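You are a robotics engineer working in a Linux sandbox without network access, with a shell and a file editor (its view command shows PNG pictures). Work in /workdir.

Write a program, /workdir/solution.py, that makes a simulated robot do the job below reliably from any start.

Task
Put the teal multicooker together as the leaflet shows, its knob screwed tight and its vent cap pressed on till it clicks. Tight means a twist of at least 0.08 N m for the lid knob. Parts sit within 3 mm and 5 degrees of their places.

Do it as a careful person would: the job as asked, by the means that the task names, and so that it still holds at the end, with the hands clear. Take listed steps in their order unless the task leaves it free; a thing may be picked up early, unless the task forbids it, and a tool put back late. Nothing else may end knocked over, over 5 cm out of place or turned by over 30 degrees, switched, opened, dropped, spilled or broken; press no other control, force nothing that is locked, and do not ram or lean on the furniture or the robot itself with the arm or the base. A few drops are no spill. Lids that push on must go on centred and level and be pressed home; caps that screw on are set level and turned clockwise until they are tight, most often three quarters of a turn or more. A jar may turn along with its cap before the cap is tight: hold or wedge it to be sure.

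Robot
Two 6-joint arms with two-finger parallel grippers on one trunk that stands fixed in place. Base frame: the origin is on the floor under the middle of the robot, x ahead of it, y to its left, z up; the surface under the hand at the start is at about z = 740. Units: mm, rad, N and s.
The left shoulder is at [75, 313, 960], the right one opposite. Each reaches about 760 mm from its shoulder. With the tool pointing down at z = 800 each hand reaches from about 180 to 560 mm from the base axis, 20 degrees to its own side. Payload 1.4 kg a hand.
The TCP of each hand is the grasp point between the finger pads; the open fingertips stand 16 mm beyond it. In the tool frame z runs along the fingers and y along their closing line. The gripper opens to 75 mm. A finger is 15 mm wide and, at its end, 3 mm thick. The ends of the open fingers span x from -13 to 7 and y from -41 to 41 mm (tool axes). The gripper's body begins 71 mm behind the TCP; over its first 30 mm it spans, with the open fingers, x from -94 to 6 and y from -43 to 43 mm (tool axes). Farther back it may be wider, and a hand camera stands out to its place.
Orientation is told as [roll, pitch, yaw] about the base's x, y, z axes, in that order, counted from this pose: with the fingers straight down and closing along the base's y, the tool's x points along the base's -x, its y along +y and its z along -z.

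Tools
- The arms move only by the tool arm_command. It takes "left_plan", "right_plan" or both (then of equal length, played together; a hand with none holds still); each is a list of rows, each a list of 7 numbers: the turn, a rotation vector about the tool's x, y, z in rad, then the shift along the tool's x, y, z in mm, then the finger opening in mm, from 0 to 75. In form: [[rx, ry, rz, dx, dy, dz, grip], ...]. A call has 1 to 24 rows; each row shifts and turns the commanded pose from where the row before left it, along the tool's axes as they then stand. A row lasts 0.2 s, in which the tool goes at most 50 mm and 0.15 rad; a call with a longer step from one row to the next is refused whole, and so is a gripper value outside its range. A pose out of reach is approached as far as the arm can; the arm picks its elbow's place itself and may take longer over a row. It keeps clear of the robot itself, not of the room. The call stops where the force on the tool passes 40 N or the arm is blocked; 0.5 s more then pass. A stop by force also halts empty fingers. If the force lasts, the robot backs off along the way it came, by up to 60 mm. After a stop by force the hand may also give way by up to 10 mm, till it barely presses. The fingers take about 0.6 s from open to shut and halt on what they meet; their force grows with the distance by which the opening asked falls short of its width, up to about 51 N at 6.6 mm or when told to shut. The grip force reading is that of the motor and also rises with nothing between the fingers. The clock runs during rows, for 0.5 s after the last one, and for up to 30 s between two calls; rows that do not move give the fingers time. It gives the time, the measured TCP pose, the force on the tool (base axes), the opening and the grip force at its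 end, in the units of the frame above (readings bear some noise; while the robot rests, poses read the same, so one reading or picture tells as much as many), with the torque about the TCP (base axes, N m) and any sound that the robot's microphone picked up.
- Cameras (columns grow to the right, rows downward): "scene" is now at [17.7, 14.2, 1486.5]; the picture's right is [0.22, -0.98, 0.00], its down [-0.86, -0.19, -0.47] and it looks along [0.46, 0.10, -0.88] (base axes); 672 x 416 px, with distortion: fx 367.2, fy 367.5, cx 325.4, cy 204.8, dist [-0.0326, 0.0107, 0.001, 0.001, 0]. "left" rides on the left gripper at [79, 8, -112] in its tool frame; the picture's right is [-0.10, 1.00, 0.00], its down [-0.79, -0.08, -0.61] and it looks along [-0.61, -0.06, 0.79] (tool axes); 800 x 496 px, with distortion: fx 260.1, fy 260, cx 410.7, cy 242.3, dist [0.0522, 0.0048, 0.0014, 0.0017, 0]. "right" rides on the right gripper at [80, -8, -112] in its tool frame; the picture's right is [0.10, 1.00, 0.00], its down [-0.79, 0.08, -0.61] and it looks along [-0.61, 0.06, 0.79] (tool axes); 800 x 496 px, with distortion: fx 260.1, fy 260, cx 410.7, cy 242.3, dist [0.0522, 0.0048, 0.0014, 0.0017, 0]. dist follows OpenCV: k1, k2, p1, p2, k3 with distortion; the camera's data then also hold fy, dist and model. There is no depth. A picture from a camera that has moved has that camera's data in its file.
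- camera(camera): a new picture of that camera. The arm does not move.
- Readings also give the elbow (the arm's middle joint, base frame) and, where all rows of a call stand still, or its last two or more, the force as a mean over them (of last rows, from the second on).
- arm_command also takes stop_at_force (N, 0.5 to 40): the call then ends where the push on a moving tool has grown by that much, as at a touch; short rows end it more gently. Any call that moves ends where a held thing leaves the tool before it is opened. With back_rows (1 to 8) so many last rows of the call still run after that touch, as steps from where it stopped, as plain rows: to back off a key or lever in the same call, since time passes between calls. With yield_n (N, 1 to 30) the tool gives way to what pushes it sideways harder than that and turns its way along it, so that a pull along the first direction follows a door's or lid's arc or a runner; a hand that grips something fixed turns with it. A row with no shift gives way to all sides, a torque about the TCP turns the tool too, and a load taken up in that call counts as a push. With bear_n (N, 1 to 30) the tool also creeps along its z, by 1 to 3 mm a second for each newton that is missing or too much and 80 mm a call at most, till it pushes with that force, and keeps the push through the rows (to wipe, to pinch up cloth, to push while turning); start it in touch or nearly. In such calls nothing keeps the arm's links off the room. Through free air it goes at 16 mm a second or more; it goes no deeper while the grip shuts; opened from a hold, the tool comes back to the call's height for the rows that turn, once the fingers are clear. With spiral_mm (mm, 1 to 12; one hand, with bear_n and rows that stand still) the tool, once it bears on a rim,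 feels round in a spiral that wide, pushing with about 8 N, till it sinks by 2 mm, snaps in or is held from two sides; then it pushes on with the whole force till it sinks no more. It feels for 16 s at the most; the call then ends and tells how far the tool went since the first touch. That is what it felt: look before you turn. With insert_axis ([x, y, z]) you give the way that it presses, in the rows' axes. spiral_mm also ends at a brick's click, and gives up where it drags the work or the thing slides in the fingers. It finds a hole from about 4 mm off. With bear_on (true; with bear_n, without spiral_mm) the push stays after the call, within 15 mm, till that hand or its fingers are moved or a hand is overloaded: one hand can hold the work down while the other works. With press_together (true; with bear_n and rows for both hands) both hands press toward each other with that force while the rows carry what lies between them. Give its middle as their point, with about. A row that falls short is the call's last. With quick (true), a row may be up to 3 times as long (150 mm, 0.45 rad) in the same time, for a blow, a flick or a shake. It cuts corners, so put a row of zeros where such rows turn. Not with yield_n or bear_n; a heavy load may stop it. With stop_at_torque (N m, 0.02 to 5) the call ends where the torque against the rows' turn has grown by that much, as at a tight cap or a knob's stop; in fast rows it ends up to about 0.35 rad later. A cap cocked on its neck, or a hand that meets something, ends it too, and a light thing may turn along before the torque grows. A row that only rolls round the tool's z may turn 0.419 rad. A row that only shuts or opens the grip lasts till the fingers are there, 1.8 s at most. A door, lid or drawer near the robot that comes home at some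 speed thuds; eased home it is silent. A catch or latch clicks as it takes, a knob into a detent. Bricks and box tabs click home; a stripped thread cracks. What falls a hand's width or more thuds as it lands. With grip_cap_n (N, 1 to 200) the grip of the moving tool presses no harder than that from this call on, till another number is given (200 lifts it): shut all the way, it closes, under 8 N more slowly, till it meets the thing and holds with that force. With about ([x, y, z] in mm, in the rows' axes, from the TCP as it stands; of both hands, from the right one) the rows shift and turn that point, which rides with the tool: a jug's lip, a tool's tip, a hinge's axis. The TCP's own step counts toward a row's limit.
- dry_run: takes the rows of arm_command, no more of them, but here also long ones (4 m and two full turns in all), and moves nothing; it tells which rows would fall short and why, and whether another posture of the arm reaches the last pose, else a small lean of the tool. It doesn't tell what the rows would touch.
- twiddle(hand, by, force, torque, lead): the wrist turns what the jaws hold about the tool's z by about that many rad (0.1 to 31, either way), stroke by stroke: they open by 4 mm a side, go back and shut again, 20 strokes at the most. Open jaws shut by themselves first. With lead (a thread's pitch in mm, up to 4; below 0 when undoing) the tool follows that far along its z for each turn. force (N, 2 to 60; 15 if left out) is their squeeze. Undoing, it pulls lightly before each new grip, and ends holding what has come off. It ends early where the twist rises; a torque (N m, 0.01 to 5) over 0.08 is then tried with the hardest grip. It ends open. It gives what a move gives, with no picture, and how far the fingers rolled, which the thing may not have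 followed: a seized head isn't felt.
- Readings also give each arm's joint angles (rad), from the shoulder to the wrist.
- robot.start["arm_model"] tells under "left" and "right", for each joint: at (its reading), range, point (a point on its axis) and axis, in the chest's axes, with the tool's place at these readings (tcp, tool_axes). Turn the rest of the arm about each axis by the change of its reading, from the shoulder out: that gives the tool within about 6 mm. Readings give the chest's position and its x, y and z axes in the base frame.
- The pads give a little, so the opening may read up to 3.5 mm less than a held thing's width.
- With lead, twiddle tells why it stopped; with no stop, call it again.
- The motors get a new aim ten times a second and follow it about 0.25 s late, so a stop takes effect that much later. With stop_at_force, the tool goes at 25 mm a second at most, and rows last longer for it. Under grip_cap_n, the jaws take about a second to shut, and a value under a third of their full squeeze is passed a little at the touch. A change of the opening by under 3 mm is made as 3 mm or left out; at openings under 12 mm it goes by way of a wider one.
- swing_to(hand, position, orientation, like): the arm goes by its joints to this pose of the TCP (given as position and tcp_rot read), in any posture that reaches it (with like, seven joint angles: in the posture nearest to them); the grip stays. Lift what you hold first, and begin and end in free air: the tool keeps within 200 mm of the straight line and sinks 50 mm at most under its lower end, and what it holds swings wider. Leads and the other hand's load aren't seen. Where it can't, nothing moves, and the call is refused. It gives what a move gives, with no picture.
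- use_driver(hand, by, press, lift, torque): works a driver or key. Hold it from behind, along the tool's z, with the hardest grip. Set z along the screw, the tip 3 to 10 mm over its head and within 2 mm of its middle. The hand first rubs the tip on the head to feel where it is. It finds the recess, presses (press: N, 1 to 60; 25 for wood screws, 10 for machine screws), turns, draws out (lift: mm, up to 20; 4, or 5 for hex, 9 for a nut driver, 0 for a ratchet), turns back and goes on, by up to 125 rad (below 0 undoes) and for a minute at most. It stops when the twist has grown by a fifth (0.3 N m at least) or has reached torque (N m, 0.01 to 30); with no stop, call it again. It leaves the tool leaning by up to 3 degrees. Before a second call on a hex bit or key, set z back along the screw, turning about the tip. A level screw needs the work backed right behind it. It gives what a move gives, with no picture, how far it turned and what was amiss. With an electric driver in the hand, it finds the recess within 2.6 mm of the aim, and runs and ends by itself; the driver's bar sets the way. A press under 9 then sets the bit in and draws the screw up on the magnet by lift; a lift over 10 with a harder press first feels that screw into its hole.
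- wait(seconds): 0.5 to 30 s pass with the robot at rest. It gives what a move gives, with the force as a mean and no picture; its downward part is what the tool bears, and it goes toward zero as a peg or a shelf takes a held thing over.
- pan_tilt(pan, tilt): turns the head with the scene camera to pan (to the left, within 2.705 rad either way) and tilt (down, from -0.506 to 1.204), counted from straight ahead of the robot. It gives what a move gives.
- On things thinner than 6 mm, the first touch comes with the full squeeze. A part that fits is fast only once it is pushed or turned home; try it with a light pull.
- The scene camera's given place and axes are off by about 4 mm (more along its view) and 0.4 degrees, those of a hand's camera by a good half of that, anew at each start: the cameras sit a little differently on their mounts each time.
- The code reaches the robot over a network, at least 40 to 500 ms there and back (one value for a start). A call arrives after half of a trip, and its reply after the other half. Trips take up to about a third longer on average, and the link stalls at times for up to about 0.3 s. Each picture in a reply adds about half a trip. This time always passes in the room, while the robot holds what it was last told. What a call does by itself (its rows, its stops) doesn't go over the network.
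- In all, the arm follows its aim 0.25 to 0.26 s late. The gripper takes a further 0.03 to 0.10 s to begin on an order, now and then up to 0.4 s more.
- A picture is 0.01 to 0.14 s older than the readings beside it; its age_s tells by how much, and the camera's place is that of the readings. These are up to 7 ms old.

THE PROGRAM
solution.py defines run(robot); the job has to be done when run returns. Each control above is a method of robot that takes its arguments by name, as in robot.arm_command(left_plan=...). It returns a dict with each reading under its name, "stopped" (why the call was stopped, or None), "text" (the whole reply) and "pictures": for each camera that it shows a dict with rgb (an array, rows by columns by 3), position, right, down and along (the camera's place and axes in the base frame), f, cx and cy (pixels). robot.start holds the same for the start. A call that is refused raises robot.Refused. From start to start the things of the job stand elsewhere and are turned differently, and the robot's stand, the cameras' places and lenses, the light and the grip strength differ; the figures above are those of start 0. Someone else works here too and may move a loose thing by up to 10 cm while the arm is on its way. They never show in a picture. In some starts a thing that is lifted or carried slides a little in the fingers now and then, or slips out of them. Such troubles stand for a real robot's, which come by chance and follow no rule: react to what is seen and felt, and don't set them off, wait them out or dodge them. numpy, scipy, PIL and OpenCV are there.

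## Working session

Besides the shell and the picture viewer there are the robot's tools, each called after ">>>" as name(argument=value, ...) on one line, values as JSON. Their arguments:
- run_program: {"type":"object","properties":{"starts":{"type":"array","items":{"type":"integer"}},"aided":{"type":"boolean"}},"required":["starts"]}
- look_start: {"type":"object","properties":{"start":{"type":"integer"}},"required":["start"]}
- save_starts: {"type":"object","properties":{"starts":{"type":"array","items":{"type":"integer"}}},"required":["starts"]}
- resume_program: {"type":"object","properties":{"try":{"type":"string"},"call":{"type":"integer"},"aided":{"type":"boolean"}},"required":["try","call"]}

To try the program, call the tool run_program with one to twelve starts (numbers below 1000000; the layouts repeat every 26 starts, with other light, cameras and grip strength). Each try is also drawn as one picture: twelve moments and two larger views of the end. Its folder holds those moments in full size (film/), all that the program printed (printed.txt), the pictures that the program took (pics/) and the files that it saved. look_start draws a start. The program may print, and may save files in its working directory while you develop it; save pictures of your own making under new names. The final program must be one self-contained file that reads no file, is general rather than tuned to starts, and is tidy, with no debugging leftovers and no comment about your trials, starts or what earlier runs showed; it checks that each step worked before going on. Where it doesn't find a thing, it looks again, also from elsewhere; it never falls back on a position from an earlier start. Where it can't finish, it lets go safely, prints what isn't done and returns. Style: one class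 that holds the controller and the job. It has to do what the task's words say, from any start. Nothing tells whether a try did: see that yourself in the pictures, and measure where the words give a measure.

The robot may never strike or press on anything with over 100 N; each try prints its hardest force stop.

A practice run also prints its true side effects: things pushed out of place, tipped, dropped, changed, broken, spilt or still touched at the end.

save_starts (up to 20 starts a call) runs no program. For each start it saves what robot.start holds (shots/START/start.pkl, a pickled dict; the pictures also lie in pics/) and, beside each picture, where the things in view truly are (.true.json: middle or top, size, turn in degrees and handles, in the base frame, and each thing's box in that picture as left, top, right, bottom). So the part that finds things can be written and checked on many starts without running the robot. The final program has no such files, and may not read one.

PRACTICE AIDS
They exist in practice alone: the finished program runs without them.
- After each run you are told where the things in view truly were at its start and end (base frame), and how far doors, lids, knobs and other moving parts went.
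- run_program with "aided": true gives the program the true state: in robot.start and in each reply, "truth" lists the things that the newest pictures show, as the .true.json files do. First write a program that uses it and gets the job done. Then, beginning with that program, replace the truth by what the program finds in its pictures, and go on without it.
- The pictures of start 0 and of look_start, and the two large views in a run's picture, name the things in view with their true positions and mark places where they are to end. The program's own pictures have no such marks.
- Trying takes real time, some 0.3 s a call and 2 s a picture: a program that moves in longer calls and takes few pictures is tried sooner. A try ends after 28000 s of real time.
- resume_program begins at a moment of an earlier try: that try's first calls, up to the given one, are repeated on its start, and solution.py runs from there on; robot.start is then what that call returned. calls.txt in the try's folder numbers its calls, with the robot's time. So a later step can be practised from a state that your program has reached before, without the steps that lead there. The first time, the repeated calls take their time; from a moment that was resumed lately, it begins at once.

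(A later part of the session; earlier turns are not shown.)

```bash
cd /workdir; cat src/e_move.py src/f_job.py; cat dev/p9.py
```

```text
    # -------------------------------------------------------------- moving
    # arm.aim is the command in joint angles. It runs ahead of the readings by what the arm's push
    # needs, and by a bias that is learnt from each free move's miss.

    STIFFNESS = np.array([80e3, 80e3, 80e3, 10e3, 10e3, 10e3])
    PARKED = np.array([0.0, -0.35, 1.25, 1.1, np.pi / 2, 0.0])

    def call(self, control, **arguments):
        reply = getattr(self.robot, control)(**arguments)
        self.heard += reply.get("heard") or ""
        for arm in self.arms.values():
            self.take_readings(arm, reply)
        return reply

    def command(self, arm, steps):
        """Runs rows of steps, and checks that the hand still has its part. False if they were cut short."""
        reply = self.call("arm_command", **{arm.hand + "_plan": [[*map(float, step), float(arm.opening)] for step in steps]})
        complete = not reply["stopped"] and "out of reach" not in reply["text"]
        if not complete:
            arm.aim, arm.bias, arm.push = arm.joints, np.zeros(6), max(arm.push, 0.0)
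        if arm.held and not arm.opening and (arm.gap < arm.width / 2 or "left the tool" in str(reply["stopped"])):
            self.lose(arm)
        return complete

    def lose(self, arm):
        part, arm.push, arm.bias = arm.held, 0.0, np.zeros(6)
        part.pose = part.holder = arm.held = None
        raise Setback(f"the {part.name} slipped out of the fingers")

    def send(self, arm, aims, pace):
        """Leads the command through joint angles, at about so many mm a row. False if it was cut short."""
        corners = np.vstack([arm.aim, aims])
        fine = along(corners, np.linspace(0, 1, 12 * len(corners) - 11))
        steps = self.steps_between(arm, fine)
        gone = np.r_[0, np.cumsum(np.maximum(norm(steps[:, 3:]), 330 * norm(steps[:, :3])) + 1e-9)]
        time = np.linspace(0, 1, int(gone[-1] / pace) + 2)
        eased = time - 0.55 * np.sin(2 * np.pi * time) / (2 * np.pi)
        steps = self.steps_between(arm, along(fine, np.interp(eased * gone[-1], gone, np.linspace(0, 1, len(fine)))))
        arm.aim = corners[-1]
        return all(self.command(arm, steps[first:first + 24]) for first in range(0, len(steps), 24))

    def steps_between(self, arm, joints):
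        poses = self.links_at(arm, joints)[:, 5]
        steps = invert(poses[:-1]) @ poses[1:]
        return np.c_[turn_of(steps[:, :3, :3]), steps[:, :3, 3]]

    def working_point(self, arm):
        """The point of the tool's frame that has to be put exactly: the held part's foot, or the pads."""
        return arm.held.pose[:3, 3] if arm.held else PAD

    def give(self, arm, joints):
        """How far the joints give way to each newton that bears down on the working point."""
        nudged = joints[..., None, :] + 1e-3 * np.vstack([np.zeros(6), np.eye(6)])
        heights = carry(self.links_at(arm, nudged)[..., 5, :, :], [self.working_point(arm)])[..., 0, 2]
        return (heights[..., 1:] - heights[..., :1]) / 1e-3 / self.STIFFNESS

    def drive(self, arm, path, pace=28.0, learn=True):
        """Moves through joint readings, allowing for friction and load."""
        path = np.atleast_2d(path)
        if not np.isfinite(path).all():
            raise Setback("a pose is out of reach")
        arrived = self.send(arm, path + arm.bias + arm.push * self.give(arm, path), pace)
        if arrived and learn:
            arm.bias = arm.bias + 0.6 * np.clip(path[-1] - arm.joints, -0.04, 0.04)
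        return arrived

    def slide(self, arm, tool, pace=12.0, learn=True):
        """Moves the TCP straight to a true pose."""
        start = self.tool(arm)
        count = int(norm(tool[:3, 3] - start[:3, 3]) / 25 + norm(turn_of(start[:3, :3].T @ tool[:3, :3])) / 0.2) + 1
        poses = np.array([between(start, tool, (k + 1) / count) for k in range(count)])
        return self.drive(arm, self.joints_to_reach(arm, poses), pace, learn)

    def miss(self, arm, tool):
        """How far the working point lies from where it would be with the TCP at this pose."""
        point = [self.working_point(arm)]
        return (carry(self.tool(arm), point) - carry(tool, point))[0]

    def settle(self, arm, tool, within, tries=6):
        """Corrects the pose till the working point is within so many mm sideways."""
        for attempt in range(tries):
            miss = self.miss(arm, tool)
            twisted = norm(turn_of(self.tool(arm)[:3, :3].T @ tool[:3, :3]))
            if norm(miss[:2]) < within * (1 + 0.1 * attempt) and abs(miss[2]) < 1.0 + within and twisted < 0.02:
                return
            self.slide(arm, tool)

    def travel(self, arm, joints):
        if not np.isfinite(joints).all():
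            raise Setback("a pose is out of reach")
        for other in self.arms.values():
            if other is not arm:
                self.park(other)
        for _ in range(3):
            if self.drive(arm, self.route(arm, joints), 20.0 if arm.held else 28.0):
                return
        raise Setback(f"the {arm.hand} arm was stopped on its way")

    def park(self, arm):
        """Lifts the arm out of the way and out of the scene camera's sight."""
        if np.abs(arm.joints - self.PARKED).max() > 0.1:
            self.drive(arm, self.route(arm, self.PARKED) if self.bounds else self.PARKED)

    def set_fingers(self, arm, opening):
        arm.opening = opening
        self.command(arm, np.zeros((2, 6)))

    def look(self, camera, *wanted):
        """Takes a picture and measures the parts in it. view.shares tells how well each was seen."""
        view = self.make_view(camera, self.robot.camera(camera=camera)["pictures"][camera])
        if view.arm and not view.arm.held and np.trace(self.cover[np.ix_(*[view.arm.rows[12:15]] * 2)]) > 1.5:
            self.measure_fingers(view)
        view.shares = self.measure_all(view, [part.name for part in wanted])
        return view

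    # -------------------------------------------------- taking and setting

    def survey(self):
        """Looks over the table from the head, with both arms out of the way."""
        for arm in self.arms.values():
            self.park(arm)
        view = self.look("scene")
        for name, share in view.shares.items():
            part = self.parts[name]
            if share is not None and share < 0.45 and not part.seated:
                part.pose = None
        self.find_parts(view)

    def take(self, move):
        """Grasps the part and lifts it."""
        part, arm, grasps = move.part, move.arm, self.grasps_of(move.part)
        grip, grasp, planned, hover = grasps.grips[move.grasp[1]], grasps.tools[move.grasp], part.pose, self.hover_of(part)
        arm.opening = grip.opening
        self.travel(arm, self.joints_to_reach(arm, shifted(planned @ grasp, hover * UP)))
        for rise, within in ((hover, 4.0), (hover - 24, 1.5), (0.0, 1.2)):
            self.settle(arm, shifted(part.pose @ grasp, rise * UP), within)
            view = self.look(arm.hand, part)
            if (view.shares[part.name] or 0) < 0.5 and (rise or view.shares[part.name] is not None):
                part.pose = None
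                raise Setback(f"the {part.name} isn't where it was")
            if not part.aimed:
                self.measure_yaw(view, part)
            if abs(wrap(yaw_of(part.pose) - yaw_of(planned))) > 12 * DEG:
                return self.back_off(arm, hover - rise)
        self.settle(arm, part.pose @ grasp, 1.0)
        self.grip(arm, part, grip)
        lift = self.lift_of(part)
        arm.push, part.seated = WEIGHTS.get(part.name, 0.0), False
        self.settle(arm, shifted(self.tool(arm), lift * UP), 3.0, 3)
        self.watch(arm)

    def back_off(self, arm, height):
        """Lifts the hand straight up, as far as the arm reaches."""
        path = self.joints_to_reach(arm, frame(np.outer(np.linspace(0, height, 5), UP)) @ self.tool(arm))
        self.drive(arm, path[np.isfinite(path).all(1)], 12.0)

    def grip(self, arm, part, grip):
        self.set_fingers(arm, 0)
        if not grip.width - 4 < arm.gap < grip.width + 3 or arm.gap < 1:
            self.set_fingers(arm, grip.opening)
            self.loosen(part, 4.0)
            raise Setback(f"the grasp on the {part.name} missed")
        self.hand_over(part, arm)
        arm.width = arm.gap
        across = np.r_[part.pose[1, :3], 0, 0, 0]
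        self.cover[np.ix_(part.rows, part.rows)] += np.outer(across, across)
        self.loosen(part, 0.3, tilt=0.5 * DEG, yaw=3 * DEG, rise=0.3)
        self.watch(arm)

    def watch(self, arm, *others):
        """Measures anew how the part sits in the hand."""
        return self.look(arm.hand, arm.held, *others)

    def tool_for(self, arm, pose):
        """The TCP's pose that has the held part at this pose; a round part keeps its turn."""
        part = arm.held
        yaw = wrap(yaw_of(self.place_of(part)) - yaw_of(pose))
        yaw = round(yaw / part.period) * part.period if part.period else yaw
        return pose @ upright((0, 0, 0), yaw) @ invert(part.pose)

    def height_over(self, part, place):
        """How far the highest side of the part's foot stands over a place."""
        foot = part.shape.corners[part.shape.corners[:, 2] < part.shape.corners[:, 2].min() + 1] * [1, 1, 0]
        return carry(self.place_of(part), foot)[:, 2].max() - place[2, 3]

    def lower(self, arm, place, height, step, learn=False):
        """Lowers the held part in steps, on the line over its place, to this height or till it is held up."""
        wanted = self.place_of(arm.held)[2, 3] - place[2, 3]
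        while height < wanted > self.height_over(arm.held, place) - 8:
            wanted = max(wanted - step, height)
            self.slide(arm, self.tool_for(arm, shifted(place, wanted * UP)), 6.0, learn)

    def carry_to(self, move, place, height):
        """Carries the held part till it hangs so high over a place."""
        above = shifted(place @ upright((0, 0, 0), move.yaw), height * UP) @ invert(move.part.pose)
        self.travel(move.arm, self.joints_to_reach(move.arm, above))

    def stand_down(self, move):
        """Stands the held part on the table."""
        arm, spot = move.arm, move.spot @ upright((0, 0, 0), move.yaw)
        self.carry_to(move, move.spot, 20.0)
        self.watch(arm)
        self.settle(arm, self.tool_for(arm, shifted(spot, 8 * UP)), 3.0)
        self.lower(arm, spot, -6.0, 4.0)
        self.let_go(arm, TABLE_Z)

    def insert(self, move):
        """Brings the held part into the rim or onto the pin that takes it; where it is held up, tries beside."""
        part, arm = move.part, move.arm
        under, entry = self.parts[SEATS[part.name][0]], SEATS[part.name][2]
        self.carry_to(move, self.seat_of(part), entry + 20)
        self.watch(arm, under)
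        for attempt in range(10):
            aside = 0.6 * np.sqrt(max(attempt - 1, 0)) * np.array([np.cos(2.4 * attempt), np.sin(2.4 * attempt), 0])
            arm.push = WEIGHTS.get(part.name, 0.0)
            self.settle(arm, self.tool_for(arm, shifted(self.seat_of(part), aside + (entry + 8) * UP)), 2.0)
            self.watch(arm, under)
            place = shifted(self.seat_of(part), aside)
            self.lower(arm, place, entry + 3, 3.0, learn=True)
            self.settle(arm, self.tool_for(arm, shifted(place, (entry + 2.5) * UP)), 0.6, 9)
            self.lower(arm, place, entry - 7, 10.0)
            if self.height_over(part, place) > entry - 4:
                self.bear_down(arm, self.tool_for(arm, shifted(place, (entry - 7) * UP)), 2.0)
            self.watch(arm, under)
            if self.height_over(part, self.seat_of(part)) < entry - 2.5:
                arm.push = 0.0
                return self.lower(arm, place, -6.0, 15.0)
        raise Setback(f"the {part.name} doesn't go in")

    def let_go(self, arm, level):
        """Opens the fingers and lifts the hand off the part."""
        part = arm.held
        arm.push = 0.0
        self.slide(arm, self.tool(arm), learn=False)
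        self.set_fingers(arm, max(arm.width + 13, 18))
        self.hand_over(part, None)
        if level == TABLE_Z:
            part.pose = upright((*part.pose[:2, 3], level), yaw_of(part.pose))
        self.loosen(part, 1.5, tilt=1.5 * DEG, yaw=2 * DEG, rise=1.5)
        self.back_off(arm, self.hover_of(part) - 10)
        self.look(arm.hand, part)

    def bear_down(self, arm, tool, force):
        """Pushes the held part down with this force, the TCP being at about this pose."""
        arm.push = -force
        return self.slide(arm, tool, 8.0, learn=False)

    def hardest_push(self, arm, joints):
        """The most that the arm can bear down with before its command is too far ahead of it."""
        sag = self.steps_between(arm, np.array([joints, joints + self.give(arm, joints)]))[0]
        return min(105 / norm(sag[3:]), 0.34 / norm(sag[:3]))

    def press_on(self, arm):
        """Presses the held cap down, harder and harder, till it clicks."""
        tool = self.tool(arm)
        for force in np.arange(4, min(self.hardest_push(arm, arm.joints), 34), 2.5):
            if self.clicked() or not self.bear_down(arm, tool, force):
                break
        self.bear_down(arm, tool, 0.0)

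    def clicked(self):
        return "snap" in self.heard or "click" in self.heard

    def install(self, part):
        for attempt in range(6):
            try:
                if part.pose is None:
                    self.survey()
                move = self.plan_stand() if part.name == "cooker" else self.plan(part)
                if part.name == "cooker" and move.spot is None:
                    return
                if not move.part.holder:
                    self.take(move)
                if not move.part.holder:
                    continue
                if move.spot is not None:
                    self.stand_down(move)
                    if part.name == "cooker":
                        return
                    continue
                self.heard = ""
                self.insert(move)
                if part.name == "cap":
                    self.press_on(move.arm)
                if part.name == "knob":
                    self.screw(move.arm)
                else:
                    self.let_go(move.arm, None)
                if part.name == "cap":
                    part.pose, self.parts["lid"].shape = None, CAPPED_LID
                part.seated = True
                return
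            except Setback as setback:
                print(setback)
                for arm in self.arms.values():
                    if not arm.held and np.abs(arm.joints - self.PARKED).max() > 0.1:
                        self.back_off(arm, 30)


def screw(self, arm):
    knob, lid = arm.held, self.parts["lid"]
    self.watch(arm, lid)
    for stroke in range(14):
        if stroke:
            move = self.best_stroke(knob, upright(knob.pose[:3, 3], yaw_of(knob.pose)), self.bodies_but(knob))
            arm, grasps = move.arm, self.grasps_of(knob)
            grip, grasp = grasps.grips[move.grasp[1]], grasps.tools[move.grasp]
            arm.opening = grip.opening
            self.log("STROKE", arm.hand, move.cost, move.grasp)
            self.travel(arm, self.joints_to_reach(arm, shifted(knob.pose @ grasp, 25 * UP)))
            self.look(arm.hand, knob, lid)
            self.settle(arm, knob.pose @ grasp, 1.0)
            self.grip(arm, knob, grip)
        place = upright(self.place_of(knob)[:3, 3], yaw_of(self.place_of(knob)))
        arm.push = -5.0
        path = self.joints_to_reach(arm, place @ upright((0, 0, 0), -np.arange(0, 91, 10) * DEG) @ invert(knob.pose))
        path = path[np.cumprod(np.isfinite(self.strain(arm, path))) > 0]
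        self.drive(arm, path[:1], 8.0, learn=False); self.log("READY", self.robot.log[-1][2][arm.hand + "_torque"])
        self.drive(arm, path, 20.0, learn=False)
        self.log("TURNED", len(path), "lag", (path[-1] - arm.joints) * 1000, self.robot.log[-1][2][arm.hand + "_torque"], self.rel(knob))
        self.let_go(arm, None)
        self.measure_yaw(self.look(arm.hand, lid, knob), lid)
        T = self.T; self.log("AFTER", self.rel(knob), self.rel(lid), "true", T["knob"]["foot_top_z"], T["lid"]["foot_top_z"], T["knob"]["yaw"], T["lid"]["yaw"])
Assembler.screw = screw

def run(robot):
    rec = Recorder(robot)
    A = Assembler(rec); instrument(A, rec)
    try:
        for h in HANDS: A.measure_fingers(A.make_view(h, robot.start["pictures"][h]))
        A.call("pan_tilt", pan=0.05, tilt=1.0)
        A.survey()
        for n in A.parts:
            A.install(A.parts[n])
        A.survey()
    finally:
        rec.save()
```

```bash
cd /workdir; cat dev/rec.py dev/dbg.py dev/load.py dev/tr.sh dev/ts.sh dev/t12.py dev/mos.py; ls; ls runs; du -sh runs; df -h . | tail -1
```

```text
# ---- development hooks
import pickle, sys, traceback
np.set_printoptions(precision=1, suppress=True, linewidth=220)


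class Recorder:
    def __init__(self, robot):
        self.robot, self.Refused = robot, robot.Refused
        self.start = robot.start
        self.log = [("start", {}, self.slim(robot.start))]

    def slim(self, reply):
        r = dict(reply)
        r["pictures"] = {k: {a: b for a, b in v.items() if a != "rgb"} for k, v in r.get("pictures", {}).items()}
        return r

    def __getattr__(self, name):
        def call(**kw):
            reply = getattr(self.robot, name)(**kw)
            self.log.append((name, kw, self.slim(reply)))
            return reply
        return call

    def save(self):
        pickle.dump(self.log, open("log.pkl", "wb"))


NAMES={'mini multicooker':'cooker','inner pot':'pot','steam rack':'rack','steamer basket':'basket','steel lid':'lid','drip cup':'cup','rice paddle':'paddle','vent cap':'cap','lid knob':'knob'}
import time as _time
def instrument(A, rec, pics=True):
    out = open("trace.txt", "w")
    def log(*a): print("%3d" % (len(rec.log) - 1), *a, file=out, flush=True)
    A.log = log; A.T = {}; A.views = []
    def wrapm(name, after=None, before=None):
        f = getattr(A, name)
        def g(*a, **k):
            if before: before(*a, **k)
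            r = f(*a, **k)
            if after: after(r, *a, **k)
            return r
        setattr(A, name, g)
    def rel(p):
        if p.name not in SEATS or A.parts[SEATS[p.name][0]].pose is None: return ""
        P = A.place_of(p); d = P[:3, 3] - A.seat_of(p)[:3, 3]
        if norm(d[:2]) > 30: return ""
        return "off %s tilt %.1f yaw %.1f" % (d, tilt_of(P) / DEG, wrap(yaw_of(P) - yaw_of(A.seat_of(p)), p.period) / DEG if p.period else 0)
    A.rel = rel
    def looked(v, cam, *w):
        T = {NAMES[t["name"]]: t for t in rec.log[-1][2].get("truth", []) if t["name"] in NAMES} if not isinstance(rec.log[-1][2].get("truth"), dict) else {}
        A.T.update(T); o = ""
        for p in w:
            if p.pose is None: continue
            P = A.place_of(p); o += " | %s %s %s" % (p.name, P[:3, 3], rel(p))
            if p.holder: o += " inhand %s %s" % (p.pose[:3, 3], turn_of(p.pose[:3, :3] @ A.h0.T) / DEG)
            if p.name in T:
                t = T[p.name]; m = carry(P, [p.shape.middle])[0]
                o += " ERR %s ttilt %s" % (m - t["centre"], t.get("tilt")) + (" dyaw %.0f" % (wrap(yaw_of(P) - t["yaw"] * DEG, p.period) / DEG) if p.period else "")
        log("look", cam, " ".join("%s%.2f" % (n[:3], x) for n, x in v.shares.items() if x), o)
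        if pics:
            im = np.clip(v.rgb[:, :, ::-1] * 0.85, 0, 255).astype(np.uint8)
            im = cv2.resize(im, None, fx=2, fy=2, interpolation=cv2.INTER_CUBIC)
            for p in A.known_parts():
                if p in w or v.shares.get(p.name):
                    e = A.edges_of(v, p, A.place_of(p))
                    if len(e.points):
                        for u, t in zip(A.pixels(v, carry(invert(A.eye_of(v)) @ A.place_of(p), e.points)), e.trust):
                            cv2.circle(im, tuple(((u + .5) * 2 - .5).round().astype(int)), 1, (255, 0, 255) if t > .9 else (0, 255, 0), -1)
            cv2.imwrite("o%03d.jpg" % (len(rec.log) - 1), im)
    def dump(*a, **k):
        st = {k: v for k, v in vars(A).items() if k in ("bounds", "gains", "arms", "parts", "errors", "cover")}
        pickle.dump(st, open("s%03d.pkl" % len(rec.log), "wb"))
    wrapm("look", looked, dump)
    def handed(r, part, holder):
        if holder: A.h0 = part.pose[:3, :3].copy()
    wrapm("hand_over", handed)
    def slid(r, arm, tool, *a, **k):
        log("  slide", arm.hand[0], "miss", A.miss(arm, tool), "bias", (arm.bias * 1000).round().astype(int), "push", arm.push, rel(arm.held) if arm.held else "", "" if r else "STOPPED")
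    wrapm("slide", slid)
    def called(r, control, **k):
        lines = [l for l in r["text"].split("\n") if not any(x in l for x in ("_position", "_tcp_rot", "_wrist_force", "_torque", "_finger_gap", "_grasp_force", "_joint angles", "_elbow", "chest", "head pan", "time:", "joints allow", "mean force", "stops so far"))]
        if any(lines) or r["stopped"]: log("  TEXT", r["stopped"], lines)
    wrapm("call", called)
    def taking(move):
        part = move.part; log("TAKE", part.name, move.arm.hand, "cost %.1f" % move.cost, "heading", move.grasp[0] * 15, "kind", move.grasp[1] // len(A.TILTS), "tilt %.0f" % (A.TILTS[move.grasp[1] % len(A.TILTS)] / DEG), "spot", None if move.spot is None else move.spot[:2, 3], "yaw %.0f" % (move.yaw / DEG), "t %.0f" % _time.process_time())
    wrapm("take", None, taking)
    wrapm("insert", None, lambda m: log("INSERT", m.part.name)); wrapm("stand_down", None, lambda m: log("STAND", m.part.name)); wrapm("let_go", None, lambda *a: log("LETGO"))
    wrapm("set_fingers", lambda r, arm, o: log("  fingers", o, arm.gap))
    wrapm("travel", lambda r, arm, q: log("  travel", arm.hand, q * 100, "bias", arm.bias * 1000))
import sys,glob,json,pickle,os,time
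os.environ['OMP_NUM_THREADS']='1';os.environ['OPENBLAS_NUM_THREADS']='1'
exec(''.join(open(f).read() for f in sorted(glob.glob('/workdir/src/[a-y]_*.py'))))
np.set_printoptions(precision=1,suppress=True,linewidth=200)
NAMES={'mini multicooker':'cooker','inner pot':'pot','steam rack':'rack','steamer basket':'basket','steel lid':'lid','drip cup':'cup','rice paddle':'paddle','vent cap':'cap','lid knob':'knob'}
def truth(s):
    W={}
    for c in ['scene','left','right']:
        for t in json.load(open(f'/workdir/shots/{s%26}/pics/000_{c}.true.json'))['things']:
            if t['name'] in NAMES:
                n=NAMES[t['name']]; W[n]=upright((*t['centre'][:2],740),t['yaw']*DEG)@frame((0,2.5*(n=='cooker'),0))
    return W
def start(s): return pickle.load(open(f'/workdir/shots/{s}/start.pkl','rb'))
def loadpic(path):
    c=json.load(open(path+'.json')); c['rgb']=cv2.imread(path+'.png')[:,:,::-1].copy(); return c
def overlay(A,view,s=2,raw=None):
    im=cv2.resize(np.clip(view.rgb[:,:,::-1],0,255).astype(np.uint8),None,fx=s,fy=s,interpolation=cv2.INTER_CUBIC)
    for p in A.known_parts():
        e=A.edges_of(view,p,A.place_of(p))
        if len(e.points):
            for u,t in zip(A.pixels(view,carry(invert(A.eye_of(view))@A.place_of(p),e.points)),e.trust):
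                cv2.circle(im,tuple(((u+.5)*s-.5).round().astype(int)),1,(255,0,255) if t>.9 else (0,255,0),-1)
    return im
def loadlog(folder):
    log=pickle.load(open(folder+'/log.pkl','rb'))
    files={c:iter(sorted(glob.glob(f'{folder}/pics/*_{c}.png'),key=lambda f:int(os.path.basename(f).split('_')[0]))) for c in ('scene','left','right')}
    for i,(name,kw,r) in enumerate(log):
        for c,p in r['pictures'].items():
            f=next(files[c],None)
            if f: p['rgb']=cv2.imread(f)[:,:,::-1].copy(); p['file']=f
    return log
def sheet(ims,cols,path='/workdir/v.png'):
    ims=list(ims)
    while len(ims)%cols: ims.append(np.zeros_like(ims[0]))
    cv2.imwrite(path,np.vstack([np.hstack(ims[i:i+cols]) for i in range(0,len(ims),cols)]))
def at(folder,i,log=None):
    """The Assembler just before look number i, and that picture."""
    log=log or loadlog(folder)
    A=Assembler(SimpleNamespace(start=log[0][2])); vars(A).update(pickle.load(open('%s/s%03d.pkl'%(folder,i),'rb')))
    cam=log[i][1]['camera']; return A,A.make_view(cam,log[i][2]['pictures'][cam])
#!/bin/bash
# tr.sh folder from to : compact trace
awk -v a=$2 -v b=$3 '$1>=a && $1<=b' /workdir/runs/$1/trace.txt | sed -E 's/ +/ /g; s/\[ /[/g; s/ \]/]/g; s/\. / /g; s/\.\]/]/g; s/ bias \[[^]]*\]//; s/ push 0.0//' | cut -c1-${4:-200}
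#!/bin/bash
# ts.sh folder from to width: trace without the shares of other parts
/workdir/dev/tr.sh $1 $2 $3 999 | python3 -c "
import sys,re
for l in sys.stdin:
    l=l.rstrip()
    if ' look ' in l:
        w=[x[:3] for x in re.findall(r'\| (\w+)',l)]
        l=re.sub(r'\b([a-z]{3})(\d\.\d\d) ?',lambda m:m.group(0) if m.group(1) in w else '',l)
        l=re.sub(r'\| (\w+) \[[^]]*\]',r'|\1',l).replace('look ','')
    l=l.replace(' yaw 0.0','').replace('slide ','').replace('ttilt','tt').replace('tilt','t').replace('inhand','ih')
    print(l[:${4:-200}])"
exec(open('/workdir/dev/load.py').read())
import re
def setup(s):
    A=Assembler(SimpleNamespace(start=start(s))); W=truth(s)
    for n,P in W.items(): A.put(A.parts[n],P,1.0); A.parts[n].aimed=True
    v=A.make_view('scene',start(s)['pictures']['scene']); A.bounds=A.find_table(A.plan_view(v))
    A.bounds.front=max(A.bounds.front,210); A.bounds.right=min(A.bounds.right,min(P[1,3] for P in W.values())-50,-425); A.bounds.left=A.bounds.right+1050
    for a in A.arms.values(): a.joints=A.PARKED
    return A,W
for s in eval(sys.argv[1]):
    A,W=setup(s); t=time.time()
    for n in A.parts:
        if n not in W: print('(no %s)'%n,end=' '); A.put(A.parts[n],upright((A.bounds.front+360,350*(1 if n in('cup','paddle') else -1),740)),1.)
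    m=A.plan_stand(); c=A.parts['cooker']; o='%d f%d ck(%d,%d,%d)'%(s,A.bounds.front,*c.pose[:2,3],yaw_of(c.pose)/DEG)
    if m.spot is not None:
        c.pose=m.spot@upright((0,0,0),m.yaw); o+='>%s(%d,%d,%d)'%(m.arm.hand[0],*c.pose[:2,3],yaw_of(c.pose)/DEG)
    o+=' c%.0f t%.0f:'%(m.cost,time.time()-t)
    for n in SEATS:
        p=A.parts[n]; o+=' '+n[:3]
        for k in range(3):
            try: m=A.plan(p)
            except Setback: o+=' FAIL'; break
            o+=' %s%.0f/%.0f'%(m.arm.hand[0],m.cost,A.TILTS[m.grasp[1]%len(A.TILTS)]/DEG)
            if m.spot is None: break
            m.part.pose=m.spot@upright((0,0,0),m.yaw); o+='@%s(%d,%d)'%(m.part.name[:3],*m.spot[:2,3])
        p.pose=A.seat_of(p); p.seated=True
        if n=='knob': m=A.best_stroke(p,p.pose,A.bodies_but(p)); o+=' S%s%.0f/%.0f'%(m.arm.hand[0],m.cost,A.TILTS[m.grasp[1]%len(A.TILTS)]/DEG)
    print(o,'t%.0f'%(time.time()-t),flush=True)
import cv2,sys,numpy as np
out,cols,scale=sys.argv[1],int(sys.argv[2]),float(sys.argv[3])
ims=[cv2.imread(f) for f in sys.argv[4:]]
h,w=ims[0].shape[:2]; W,H=int(w*scale),int(h*scale)
ims=[cv2.resize(i,(W,H),interpolation=cv2.INTER_AREA if scale<1 else cv2.INTER_CUBIC) for i in ims]
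while len(ims)%cols: ims.append(np.zeros((H,W,3),np.uint8))
cv2.imwrite(out,np.vstack([np.hstack(ims[i:i+cols]) for i in range(0,len(ims),cols)]))
__pycache__
dev
layouts.txt
m0.png
m1.png
m2.png
mk.sh
pics
runs
shots
solution.py
src
start0
tab.py
v.png
003_start1
004_start0
005_start0
006_start0
007_start0
007_start14
007_start2
007_start7
008_start0
009_start0
010_start0
010_start1
010_start10
010_start11
010_start2
010_start3
010_start4
010_start5
010_start6
010_start7
010_start8
010_start9
011_start6
012_start6
013_start3
014_start3
015_start3
015_start5
646M	runs
/dev/vda        252G  2.3G   79G   3% /
```

```bash
cd /workdir; cat layouts.txt | head -40
```

```text
0 [238.6, 488.5, 989.0] [263.0, -76.4, 1020.9] [0.22, 1.077] [  17.7   14.2 1486.5] 260.1 367.2
     mini multicooker [416.0, 121.0, 792.0] [250.0, 165.0, 105.0] -3.0 0 {}
     inner pot [370.0, 354.0, 782.0] [131.0, 131.0, 85.0] -100.0 0 {}
     steam rack [579.0, -87.0, 765.0] [115.0, 115.0, 50.0] -85.0 0 {}
     steamer basket [560.0, 358.0, 763.0] [134.0, 134.0, 46.0] -98.0 0 {}
     steel lid [369.0, -225.0, 763.0] [138.0, 138.0, 46.0] 4.0 0 {}
     drip cup [535.0, 501.0, 766.0] [30.0, 30.0, 52.0] -135.0 0 {}
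     rice paddle [420.0, 481.0, 807.0] [26.0, 45.0, 135.0] -163.0 0 {}
     vent cap [545.0, -249.0, 749.0] [20.0, 20.0, 18.0] 138.0 0 {}
     lid knob [391.0, -70.0, 755.0] [34.0, 34.0, 30.0] 120.0 0 {}
     rice cooker plug [574.0, 770.0, 963.0] [36.0, 40.0, 43.0] 90.0 89 {}
1 [334.1, 209.6, 989.3] [261.5, -80.6, 989.8] [0.202, 0.995] [  23.3   14.2 1492.1] 260.1 282.1
     mini multicooker [500.0, 148.0, 792.0] [250.0, 165.0, 105.0] 4.0 0 {}
     inner pot [425.0, 359.0, 782.0] [131.0, 131.0, 85.0] -77.0 0 {}
     steam rack [635.0, -114.0, 765.0] [115.0, 115.0, 50.0] -106.0 0 {}
     steamer basket [619.0, 361.0, 763.0] [134.0, 134.0, 46.0] -35.0 0 {}
     steel lid [461.0, -156.0, 763.0] [138.0, 138.0, 46.0] -16.0 0 {}
     drip cup [375.0, 493.0, 766.0] [30.0, 30.0, 52.0] -80.0 0 {}
     rice paddle [443.0, 542.0, 807.0] [26.0, 45.0, 135.0] 55.0 0 {}
     vent cap [680.0, 1.0, 749.0] [20.0, 20.0, 18.0] 158.0 0 {}
     lid knob [514.0, -349.0, 755.0] [34.0, 34.0, 30.0] -16.0 0 {}
2 [233.8, 494.3, 1029.5] [260.6, -82.4, 988.9] [0.253, 1.066] [  17.9   16.5 1487.2] 260.1 304.1
     mini multicooker [387.0, 113.0, 792.0] [250.0, 165.0, 105.0] 103.0 0 {}
     inner pot [364.0, 380.0, 782.0] [131.0, 131.0, 85.0] -87.0 0 {}
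     steam rack [581.0, 27.0, 765.0] [115.0, 115.0, 50.0] -179.0 0 {}
     steamer basket [573.0, 352.0, 763.0] [134.0, 134.0, 46.0] -89.0 0 {}
     steel lid [354.0, -171.0, 763.0] [138.0, 138.0, 46.0] -17.0 0 {}
     drip cup [504.0, 500.0, 766.0] [30.0, 30.0, 52.0] -60.0 0 {}
     rice paddle [363.0, 546.0, 807.0] [26.0, 45.0, 135.0] 37.0 0 {}
     vent cap [508.0, -81.0, 749.0] [20.0, 20.0, 18.0] 34.0 0 {}
     lid knob [550.0, -196.0, 755.0] [34.0, 34.0, 30.0] -1.0 0 {}
3 [269.9, 452.7, 987.9] [284.5, -174.6, 989.7] [0.024, 0.894] [  30.6    1.9 1499.5] 260.1 282.9
     mini multicooker [525.0, 34.0, 792.0] [250.0, 165.0, 105.0] -7.0 0 {}
     inner pot [431.0, 326.0, 782.0] [131.0, 131.0, 85.0] 97.0 0 {}
     steam rack [618.0, -186.0, 765.0] [115.0, 115.0, 50.0] -41.0 0 {}
     steamer basket [614.0, 289.0, 763.0] [134.0, 134.0, 46.0] -124.0 0 {}
     steel lid [441.0, -186.0, 763.0] [138.0, 138.0, 46.0] 176.0 0 {}
     drip cup [376.0, 202.0, 766.0] [30.0, 30.0, 52.0] 64.0 0 {}
     rice paddle [471.0, 470.0, 807.0] [26.0, 45.0, 135.0] 150.0 0 {}
     vent cap [579.0, -347.0, 749.0] [20.0, 20.0, 18.0] 103.0 0 {}
```

```bash
cd /workdir; grep -n "TAKE\|INSERT\|STAND" runs/015_start3/trace.txt | cut -c1-150; grep -n "TAKE\|INSERT\|STAND" runs/015_start5/trace.txt | cut -c1-150; cat runs/015_start3/printed.txt | tail -30
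```

```text
2:  4 TAKE cooker left cost 17.6 heading 285 kind 0 tilt 16 spot [445.  60.] yaw 60 t 16
6:  9 TAKE cooker left cost 17.3 heading 285 kind 0 tilt 16 spot [445.  60.] yaw 45 t 31
21: 23 STAND cooker
33: 34 TAKE pot left cost 4.4 heading 30 kind 1 tilt 16 spot None yaw 285 t 37
46: 46 INSERT pot
65: 64 TAKE rack right cost 4.5 heading 15 kind 0 tilt 32 spot None yaw 345 t 46
79: 78 INSERT rack
99: 97 TAKE basket left cost 5.4 heading 30 kind 1 tilt 24 spot None yaw 270 t 54
114:112 INSERT basket
135:132 TAKE lid right cost 3.7 heading 0 kind 0 tilt 32 spot None yaw 0 t 61
138:136 TAKE lid right cost 13.7 heading 270 kind 0 tilt 8 spot [ 490. -175.] yaw 45 t 64
151:148 STAND lid
164:161 TAKE lid right cost 3.5 heading 345 kind 0 tilt 32 spot None yaw 0 t 67
177:173 INSERT lid
196:191 TAKE cap right cost 5.8 heading 345 kind 0 tilt 40 spot None yaw 15 t 74
209:203 INSERT cap
230:223 TAKE knob right cost 3.5 heading 0 kind 0 tilt 32 spot None yaw 0 t 79
242:234 INSERT knob
463:441 TAKE cup right cost 5.1 heading 0 kind 0 tilt 40 spot None yaw 0 t 155
479:458 INSERT cup
504:482 TAKE paddle left cost 4.0 heading 270 kind 0 tilt 24 spot None yaw 0 t 164
520:498 INSERT paddle
2:  4 TAKE cooker right cost 17.3 heading 195 kind 0 tilt 16 spot [330.   0.] yaw 225 t 21
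6:  9 TAKE cooker left cost 17.3 heading 210 kind 1 tilt 16 spot [330.   0.] yaw 60 t 42
20: 22 STAND cooker
32: 34 TAKE pot left cost 4.2 heading 0 kind 1 tilt 16 spot None yaw 255 t 50
44: 45 INSERT pot
65: 65 TAKE rack right cost 3.2 heading 0 kind 0 tilt 16 spot None yaw 345 t 58
78: 78 INSERT rack
99: 98 TAKE basket left cost 3.4 heading 330 kind 0 tilt 16 spot None yaw 270 t 65
112:111 INSERT basket
131:129 TAKE lid right cost 3.3 heading 345 kind 0 tilt 16 spot None yaw 0 t 73
134:133 TAKE lid right cost 3.2 heading 15 kind 0 tilt 16 spot None yaw 0 t 74
146:144 INSERT lid
162:160 TAKE cap right cost 4.7 heading 345 kind 0 tilt 24 spot None yaw 0 t 79
177:174 INSERT cap
207:203 TAKE knob right cost 3.5 heading 345 kind 0 tilt 16 spot None yaw 0 t 84
222:217 INSERT knob
436:419 TAKE cup right cost 6.3 heading 0 kind 0 tilt 40 spot None yaw 0 t 159
449:431 INSERT cup
506:487 TAKE paddle left cost 3.4 heading 270 kind 0 tilt 16 spot None yaw 0 t 166
509:491 TAKE paddle left cost 4.0 heading 90 kind 0 tilt 16 spot None yaw 180 t 168
524:506 INSERT paddle
the cooker isn't where it was
solution.py:1158: RuntimeWarning: invalid value encountered in scalar multiply
  cost = lengths.sum() / 100 + self.strain(arm, path[1:3]).sum() * bool(attempt) / 4
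```

```bash
cd /workdir; dev/ts.sh 015_start3 203 290 190
```

```text
203 right cap0.97 |cap ih [5.7 0.2 19.1] [0 -0.4 -0] ERR [0.2 2.4 0.7] tt 0
203 INSERT cap
204 travel right [70.6 68.4 108.7 70.9 160.7 -6.3]
205 right lid0.89 cap0.98 |cap off [1.7 -4.5 36.2] t 0.7 ih [5.7 0.1 19.2] [0.1 -0.4 -0.1] ERR [1 7.1 0.3] tt 1 |lid off [-3.5 0 -12.5] t 5.6 yaw 0.4 ERR [1 6.5 0.2] tt 7 dyaw 0
206 r miss [0.3 0.3 5] off [0.3 0.3 23.5] t 0.6
207 r miss [0.9 -1.9 -0.9] off [0.9 -1.9 17.6] t 0.1
208 right lid0.87 cap0.97 |cap off [-0.4 -0.8 17.7] t 0.1 ih [5.7 0.1 19.3] [0.1 -0.5 -0.1] ERR [1.4 6.3 -0.4] tt 1 |lid off [-3.2 -0.6 -12.8] t 5.5 yaw 0.4 ERR [0.4 5.9 -0] tt 7 dyaw 0
209 r miss [-0.9 0.3 1.1] off [-0.9 0.3 15.8] t 0.1
210 r miss [-0.4 0.3 -1.4] off [-0.4 0.3 12.1] t 0.4
211 r miss [1 2.2 4.3] off [1 2.2 7.8] t 0.3
212 r miss [0.2 1.6 2.6] push -2.0 off [0.2 1.6 6.1] t 0.3
213 right lid0.82 cap0.95 |cap off [-0.1 1.4 5.9] t 0.1 ih [5.7 0.2 19.4] [0.1 -0.4 -0.1] ERR [-0.5 6.3 -0.2] tt 0 |lid off [-3.2 -0.8 -12.8] t 5.6 yaw 0.4 ERR [-0.8 5.8 -0.1] tt 7 dyaw -1
214 r miss [0.8 1.8 6.8] off [1 2 0.9] t 0.8
215 r miss [0.2 -1.2 -1.4] push -4.0 off [1.2 0.8 -0.6] t 0.5
216 r miss [-1.7 -0.5 -3.4] push -6.5 off [-0.7 1.5 -2.5] t 0.2
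217 r miss [-2.1 -0.7 -3.9] push -9.0 off [-1.1 1.3 -3.1] t 0.3
218 r miss [-1 -2.4 -4.5] push -11.5 off [-0 -0.4 -3.6] t 0.4
219 r miss [-0.1 0.1 -0.9] push -0.0 off [1 2.1 -0] t 0.4
219 LETGO
220 r miss [-0.3 0.2 0.7] off [0.7 2.3 0.7] t 0.5
221 fingers 32.0 32.0
223 right cap0.91 |cap off [0.5 2 -0.5] t 1.6 ERR [2.5 6.6 0.7] tt 6
223 TAKE knob right cost 3.5 heading 0 kind 0 t 32 spot None yaw 0 t 79
224 travel right [-8 57.9 180.9 22.8 159.8 -7.1]
225 right kno0.93 |knob ERR [-0.9 3.2 0] tt 0
226 r miss [0.3 1.4 0.8]
227 right kno0.94 |knob ERR [-0.9 3.1 0] tt 0
228 r miss [-0.1 0.8 0.8]
229 right kno0.96 |knob ERR [-0.9 3.2 0] tt 0
230 fingers 0 32.3
231 right kno0.94 |knob ih [11.4 0.1 29.5] [-0 0 0] ERR [-1 3.1 0.1] tt 0
232 r miss [-5.4 0.6 -7.3]
233 r miss [-1.5 0.1 -2.3]
234 right kno0.95 |knob ih [11.2 0.2 29.6] [-0 -0.1 0] ERR [-0.6 2.7 0.3] tt 0
234 INSERT knob
235 travel right [70.6 64.9 97.6 98.5 160 -7.2]
236 right lid0.84 kno0.94 |knob off [3.2 -2.6 38.4] t 0.8 ih [11.2 0.2 29.7] [-0.1 -0.1 0] ERR [2 7 -0.5] tt 1 |lid off [1.6 1 -7.3] t 5.7 yaw 0.6 ERR [1.7 5.9 1.2] tt 6 dyaw 1
237 r miss [0.5 -1.2 -0.3] off [0.5 -1.2 19.7] t 0.2
238 right lid0.82 kno0.91 |knob off [0.8 -1.4 19.8] t 0.2 ih [11 0.2 29.8] [-0.1 -0.2 0.1] ERR [1.7 6.4 -0.1] tt 1 |lid off [1.6 1.1 -7.3] t 5.7 yaw 0.6 ERR [1.7 6 1.2] tt 6 dyaw 1
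239 r miss [1 -0.7 0.5] off [1 -0.7 17.3] t 0.1
240 r miss [-0.3 -0.4 -1.5] off [-0.3 -0.4 13.5] t 0.3
241 r miss [-0.2 1.5 0.2] off [-0.2 1.5 5.2] t 0.1
242 right lid0.75 kno0.82 |knob off [-0.8 0.7 6.7] t 0.3 ih [10.9 0.2 29.8] [-0.1 -0.5 0] ERR [1.7 6.3 0.6] tt 1 |lid off [1.7 2.3 -8.6] t 4.9 yaw -0.9 ERR [2.2 7 -0.1] tt 6 dyaw -1
243 r miss [0.3 1.6 10.3] off [-0.4 0.6 5.5] t 0.6
244 right lid0.79 kno0.83 |knob off [-0.5 0.7 6.1] t 0.7 ih [10.8 0.1 29.9] [-0 -0.7 0] ERR [2.4 6.2 -0.3] tt 1 |lid off [2 2.1 -8.8] t 4.9 yaw -0.8 ERR [2.8 6.9 -0.3] tt 6 dyaw -1
245 READY [0.02, -0.1, 0.01]
246 TURNED 6 lag [-0.9 2.6 -9.8 8.4 -5.9 7.8] [0.03, -0.06, 0.1] off [-1.5 1.7 4.7] t 0.2
246 LETGO
247 r miss [0.4 -0 1.8] off [-1.1 1.6 6.5] t 0.1
248 fingers 45.3 45.6
250 right kno0.86 |knob off [-2.4 0.5 3.3] t 4.8 ERR [-0.2 5.6 -1.9] tt 6
251 right lid0.83 kno0.91 |lid off [3.6 3.2 -6.5] t 6.0 yaw 0.2 ERR [3.9 7.6 1.8] tt 6 dyaw 0 |knob off [-0.3 0.6 3.7] t 5.4 ERR [3.5 7.4 1.4] tt 6
251 AFTER off [-0.3 0.6 3.7] t 5.4 off [3.7 3.2 -6.4] t 6.1 yaw 0.2 true [926.0, 961.0] [881.0, 946.0] -36.0 45.0
251 STROKE left 2.9928907030925496 (np.int64(1), np.int64(6))
253 travel left [59.9 50.9 115.9 108.8 137.8 82.2]
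254 left lid0.88 kno0.87 |knob off [-0.6 0.6 4.1] t 5.6 ERR [1.6 7.1 1.6] tt 6 |lid off [2.5 2.7 -6.5] t 6.2 yaw 0.2 ERR [2.4 7.3 1.6] tt 6 dyaw 0
255 l miss [0.8 -0.6 -1.5]
256 fingers 0 32.6
257 left kno0.76 |knob off [0.3 0.6 4.1] t 5.9 ih [7.8 -0.3 28.1] [0.3 -0.4 -0.1] ERR [3 7.2 1.7] tt 6
258 READY [-0.24, 0.17, 0.0]
260 TURNED 10 lag [-1.3 2.5 -4.2 6.3 3.6 -0.3] [-0.09, -0.19, 0.02] off [0.9 0.3 4.1] t 0.3
260 LETGO
261 l miss [-1 -2 1.5] off [-0.1 -1.7 5.6] t 0.5
262 fingers 45.6 45.9
264 left kno0.89 |knob off [-1.3 4.5 3.5] t 1.5 ERR [2.3 8.7 1.1] tt 5
265 left lid0.82 kno0.93 |lid off [-0.3 4.9 -6.6] t 6.0 yaw -2.1 ERR [2.3 9.1 1.6] tt 5 dyaw -1 |knob off [-0.3 1.6 3.9] t 1.5 ERR [2.3 9.1 1.4] tt 5
265 AFTER off [-0.3 1.6 3.8] t 1.5 off [-0.3 4.9 -6.5] t 6.1 yaw -2.1 true [926.0, 960.0] [882.0, 945.0] -127.0 44.0
265 STROKE left 2.634106245338138 (np.int64(7), np.int64(6))
266 travel left [62.6 53.9 111.2 114.7 131.9 82.4]
267 left lid0.77 kno0.89 |knob off [-1.4 -0.1 3.8] t 4.8 ERR [0.9 7 1.7] tt 5 |lid off [-0.8 3.7 -6.1] t 6.0 yaw -1.6 ERR [2 7.8 2] tt 5 dyaw -1
268 l miss [0.6 -1.5 -0.6]
269 l miss [0.4 -1.1 -0.7]
270 fingers 0 32.6
271 left kno0.80 |knob off [-1.6 -0.1 3.3] t 4.8 ih [7.3 0.1 29.5] [-0 -0.2 0] ERR [0.1 8.4 1.6] tt 5
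272 READY [-0.17, -0.14, -0.05]
274 TURNED 10 lag [3.2 3.5 -6.9 4.7 14.1 -1.5] [-0.03, -0.27, 0.08] off [0.3 3.7 2.8] t 0.8
274 LETGO
275 l miss [0.3 -0 1] off [0.6 3.6 3.8] t 0.6
276 fingers 45.6 45.6
278 left kno0.90 |knob off [-1.6 4.3 3.2] t 1.4 ERR [0.8 9.2 1.4] tt 4
279 left lid0.84 kno0.95 |lid off [-2 6.3 -7.1] t 4.1 yaw -4.6 ERR [0.8 8.2 1.1] tt 4 dyaw -2 |knob off [-0.3 2.1 4.2] t 1.3 ERR [0.8 9 1.3] tt 4
279 AFTER off [-0.3 2.1 4.3] t 1.3 off [-2 6.3 -7.1] t 4.1 yaw -4.6 true [926.0, 959.0] [885.0, 941.0] 144.0 42.0
279 STROKE left 2.5035616166541144 (np.int64(13), np.int64(6))
280 travel left [63.5 54.9 109.5 116.8 129.2 83.9]
281 left lid0.84 kno0.89 |knob off [-0.4 0.2 3.7] t 2.6 ERR [0.6 6.9 1] tt 4 |lid off [-2.1 5.7 -6.9] t 3.9 yaw -4.3 ERR [0.7 7.5 1.3] tt 4 dyaw -1
282 l miss [-0.3 -0.4 -3.8]
283 l miss [-0.9 -0.5 -3.1]
284 l miss [-0.4 -0.6 -2.3]
285 l miss [-0.8 0 -0.8]
286 fingers 0 32.6
287 left kno0.77 |knob off [-0.1 0.2 3.5] t 2.8 ih [7.2 -0.1 30.5] [0.2 0.1 -0.1] ERR [1.9 8.1 0.9] tt 3
288 READY [-0.16, -0.16, -0.05]
290 TURNED 10 lag [-2 6.1 -27.1 9.1 16.8 4.1] [0.07, -0.03, 0.05] off [-2.4 4.6 -1.8] t 1.2
290 LETGO
```

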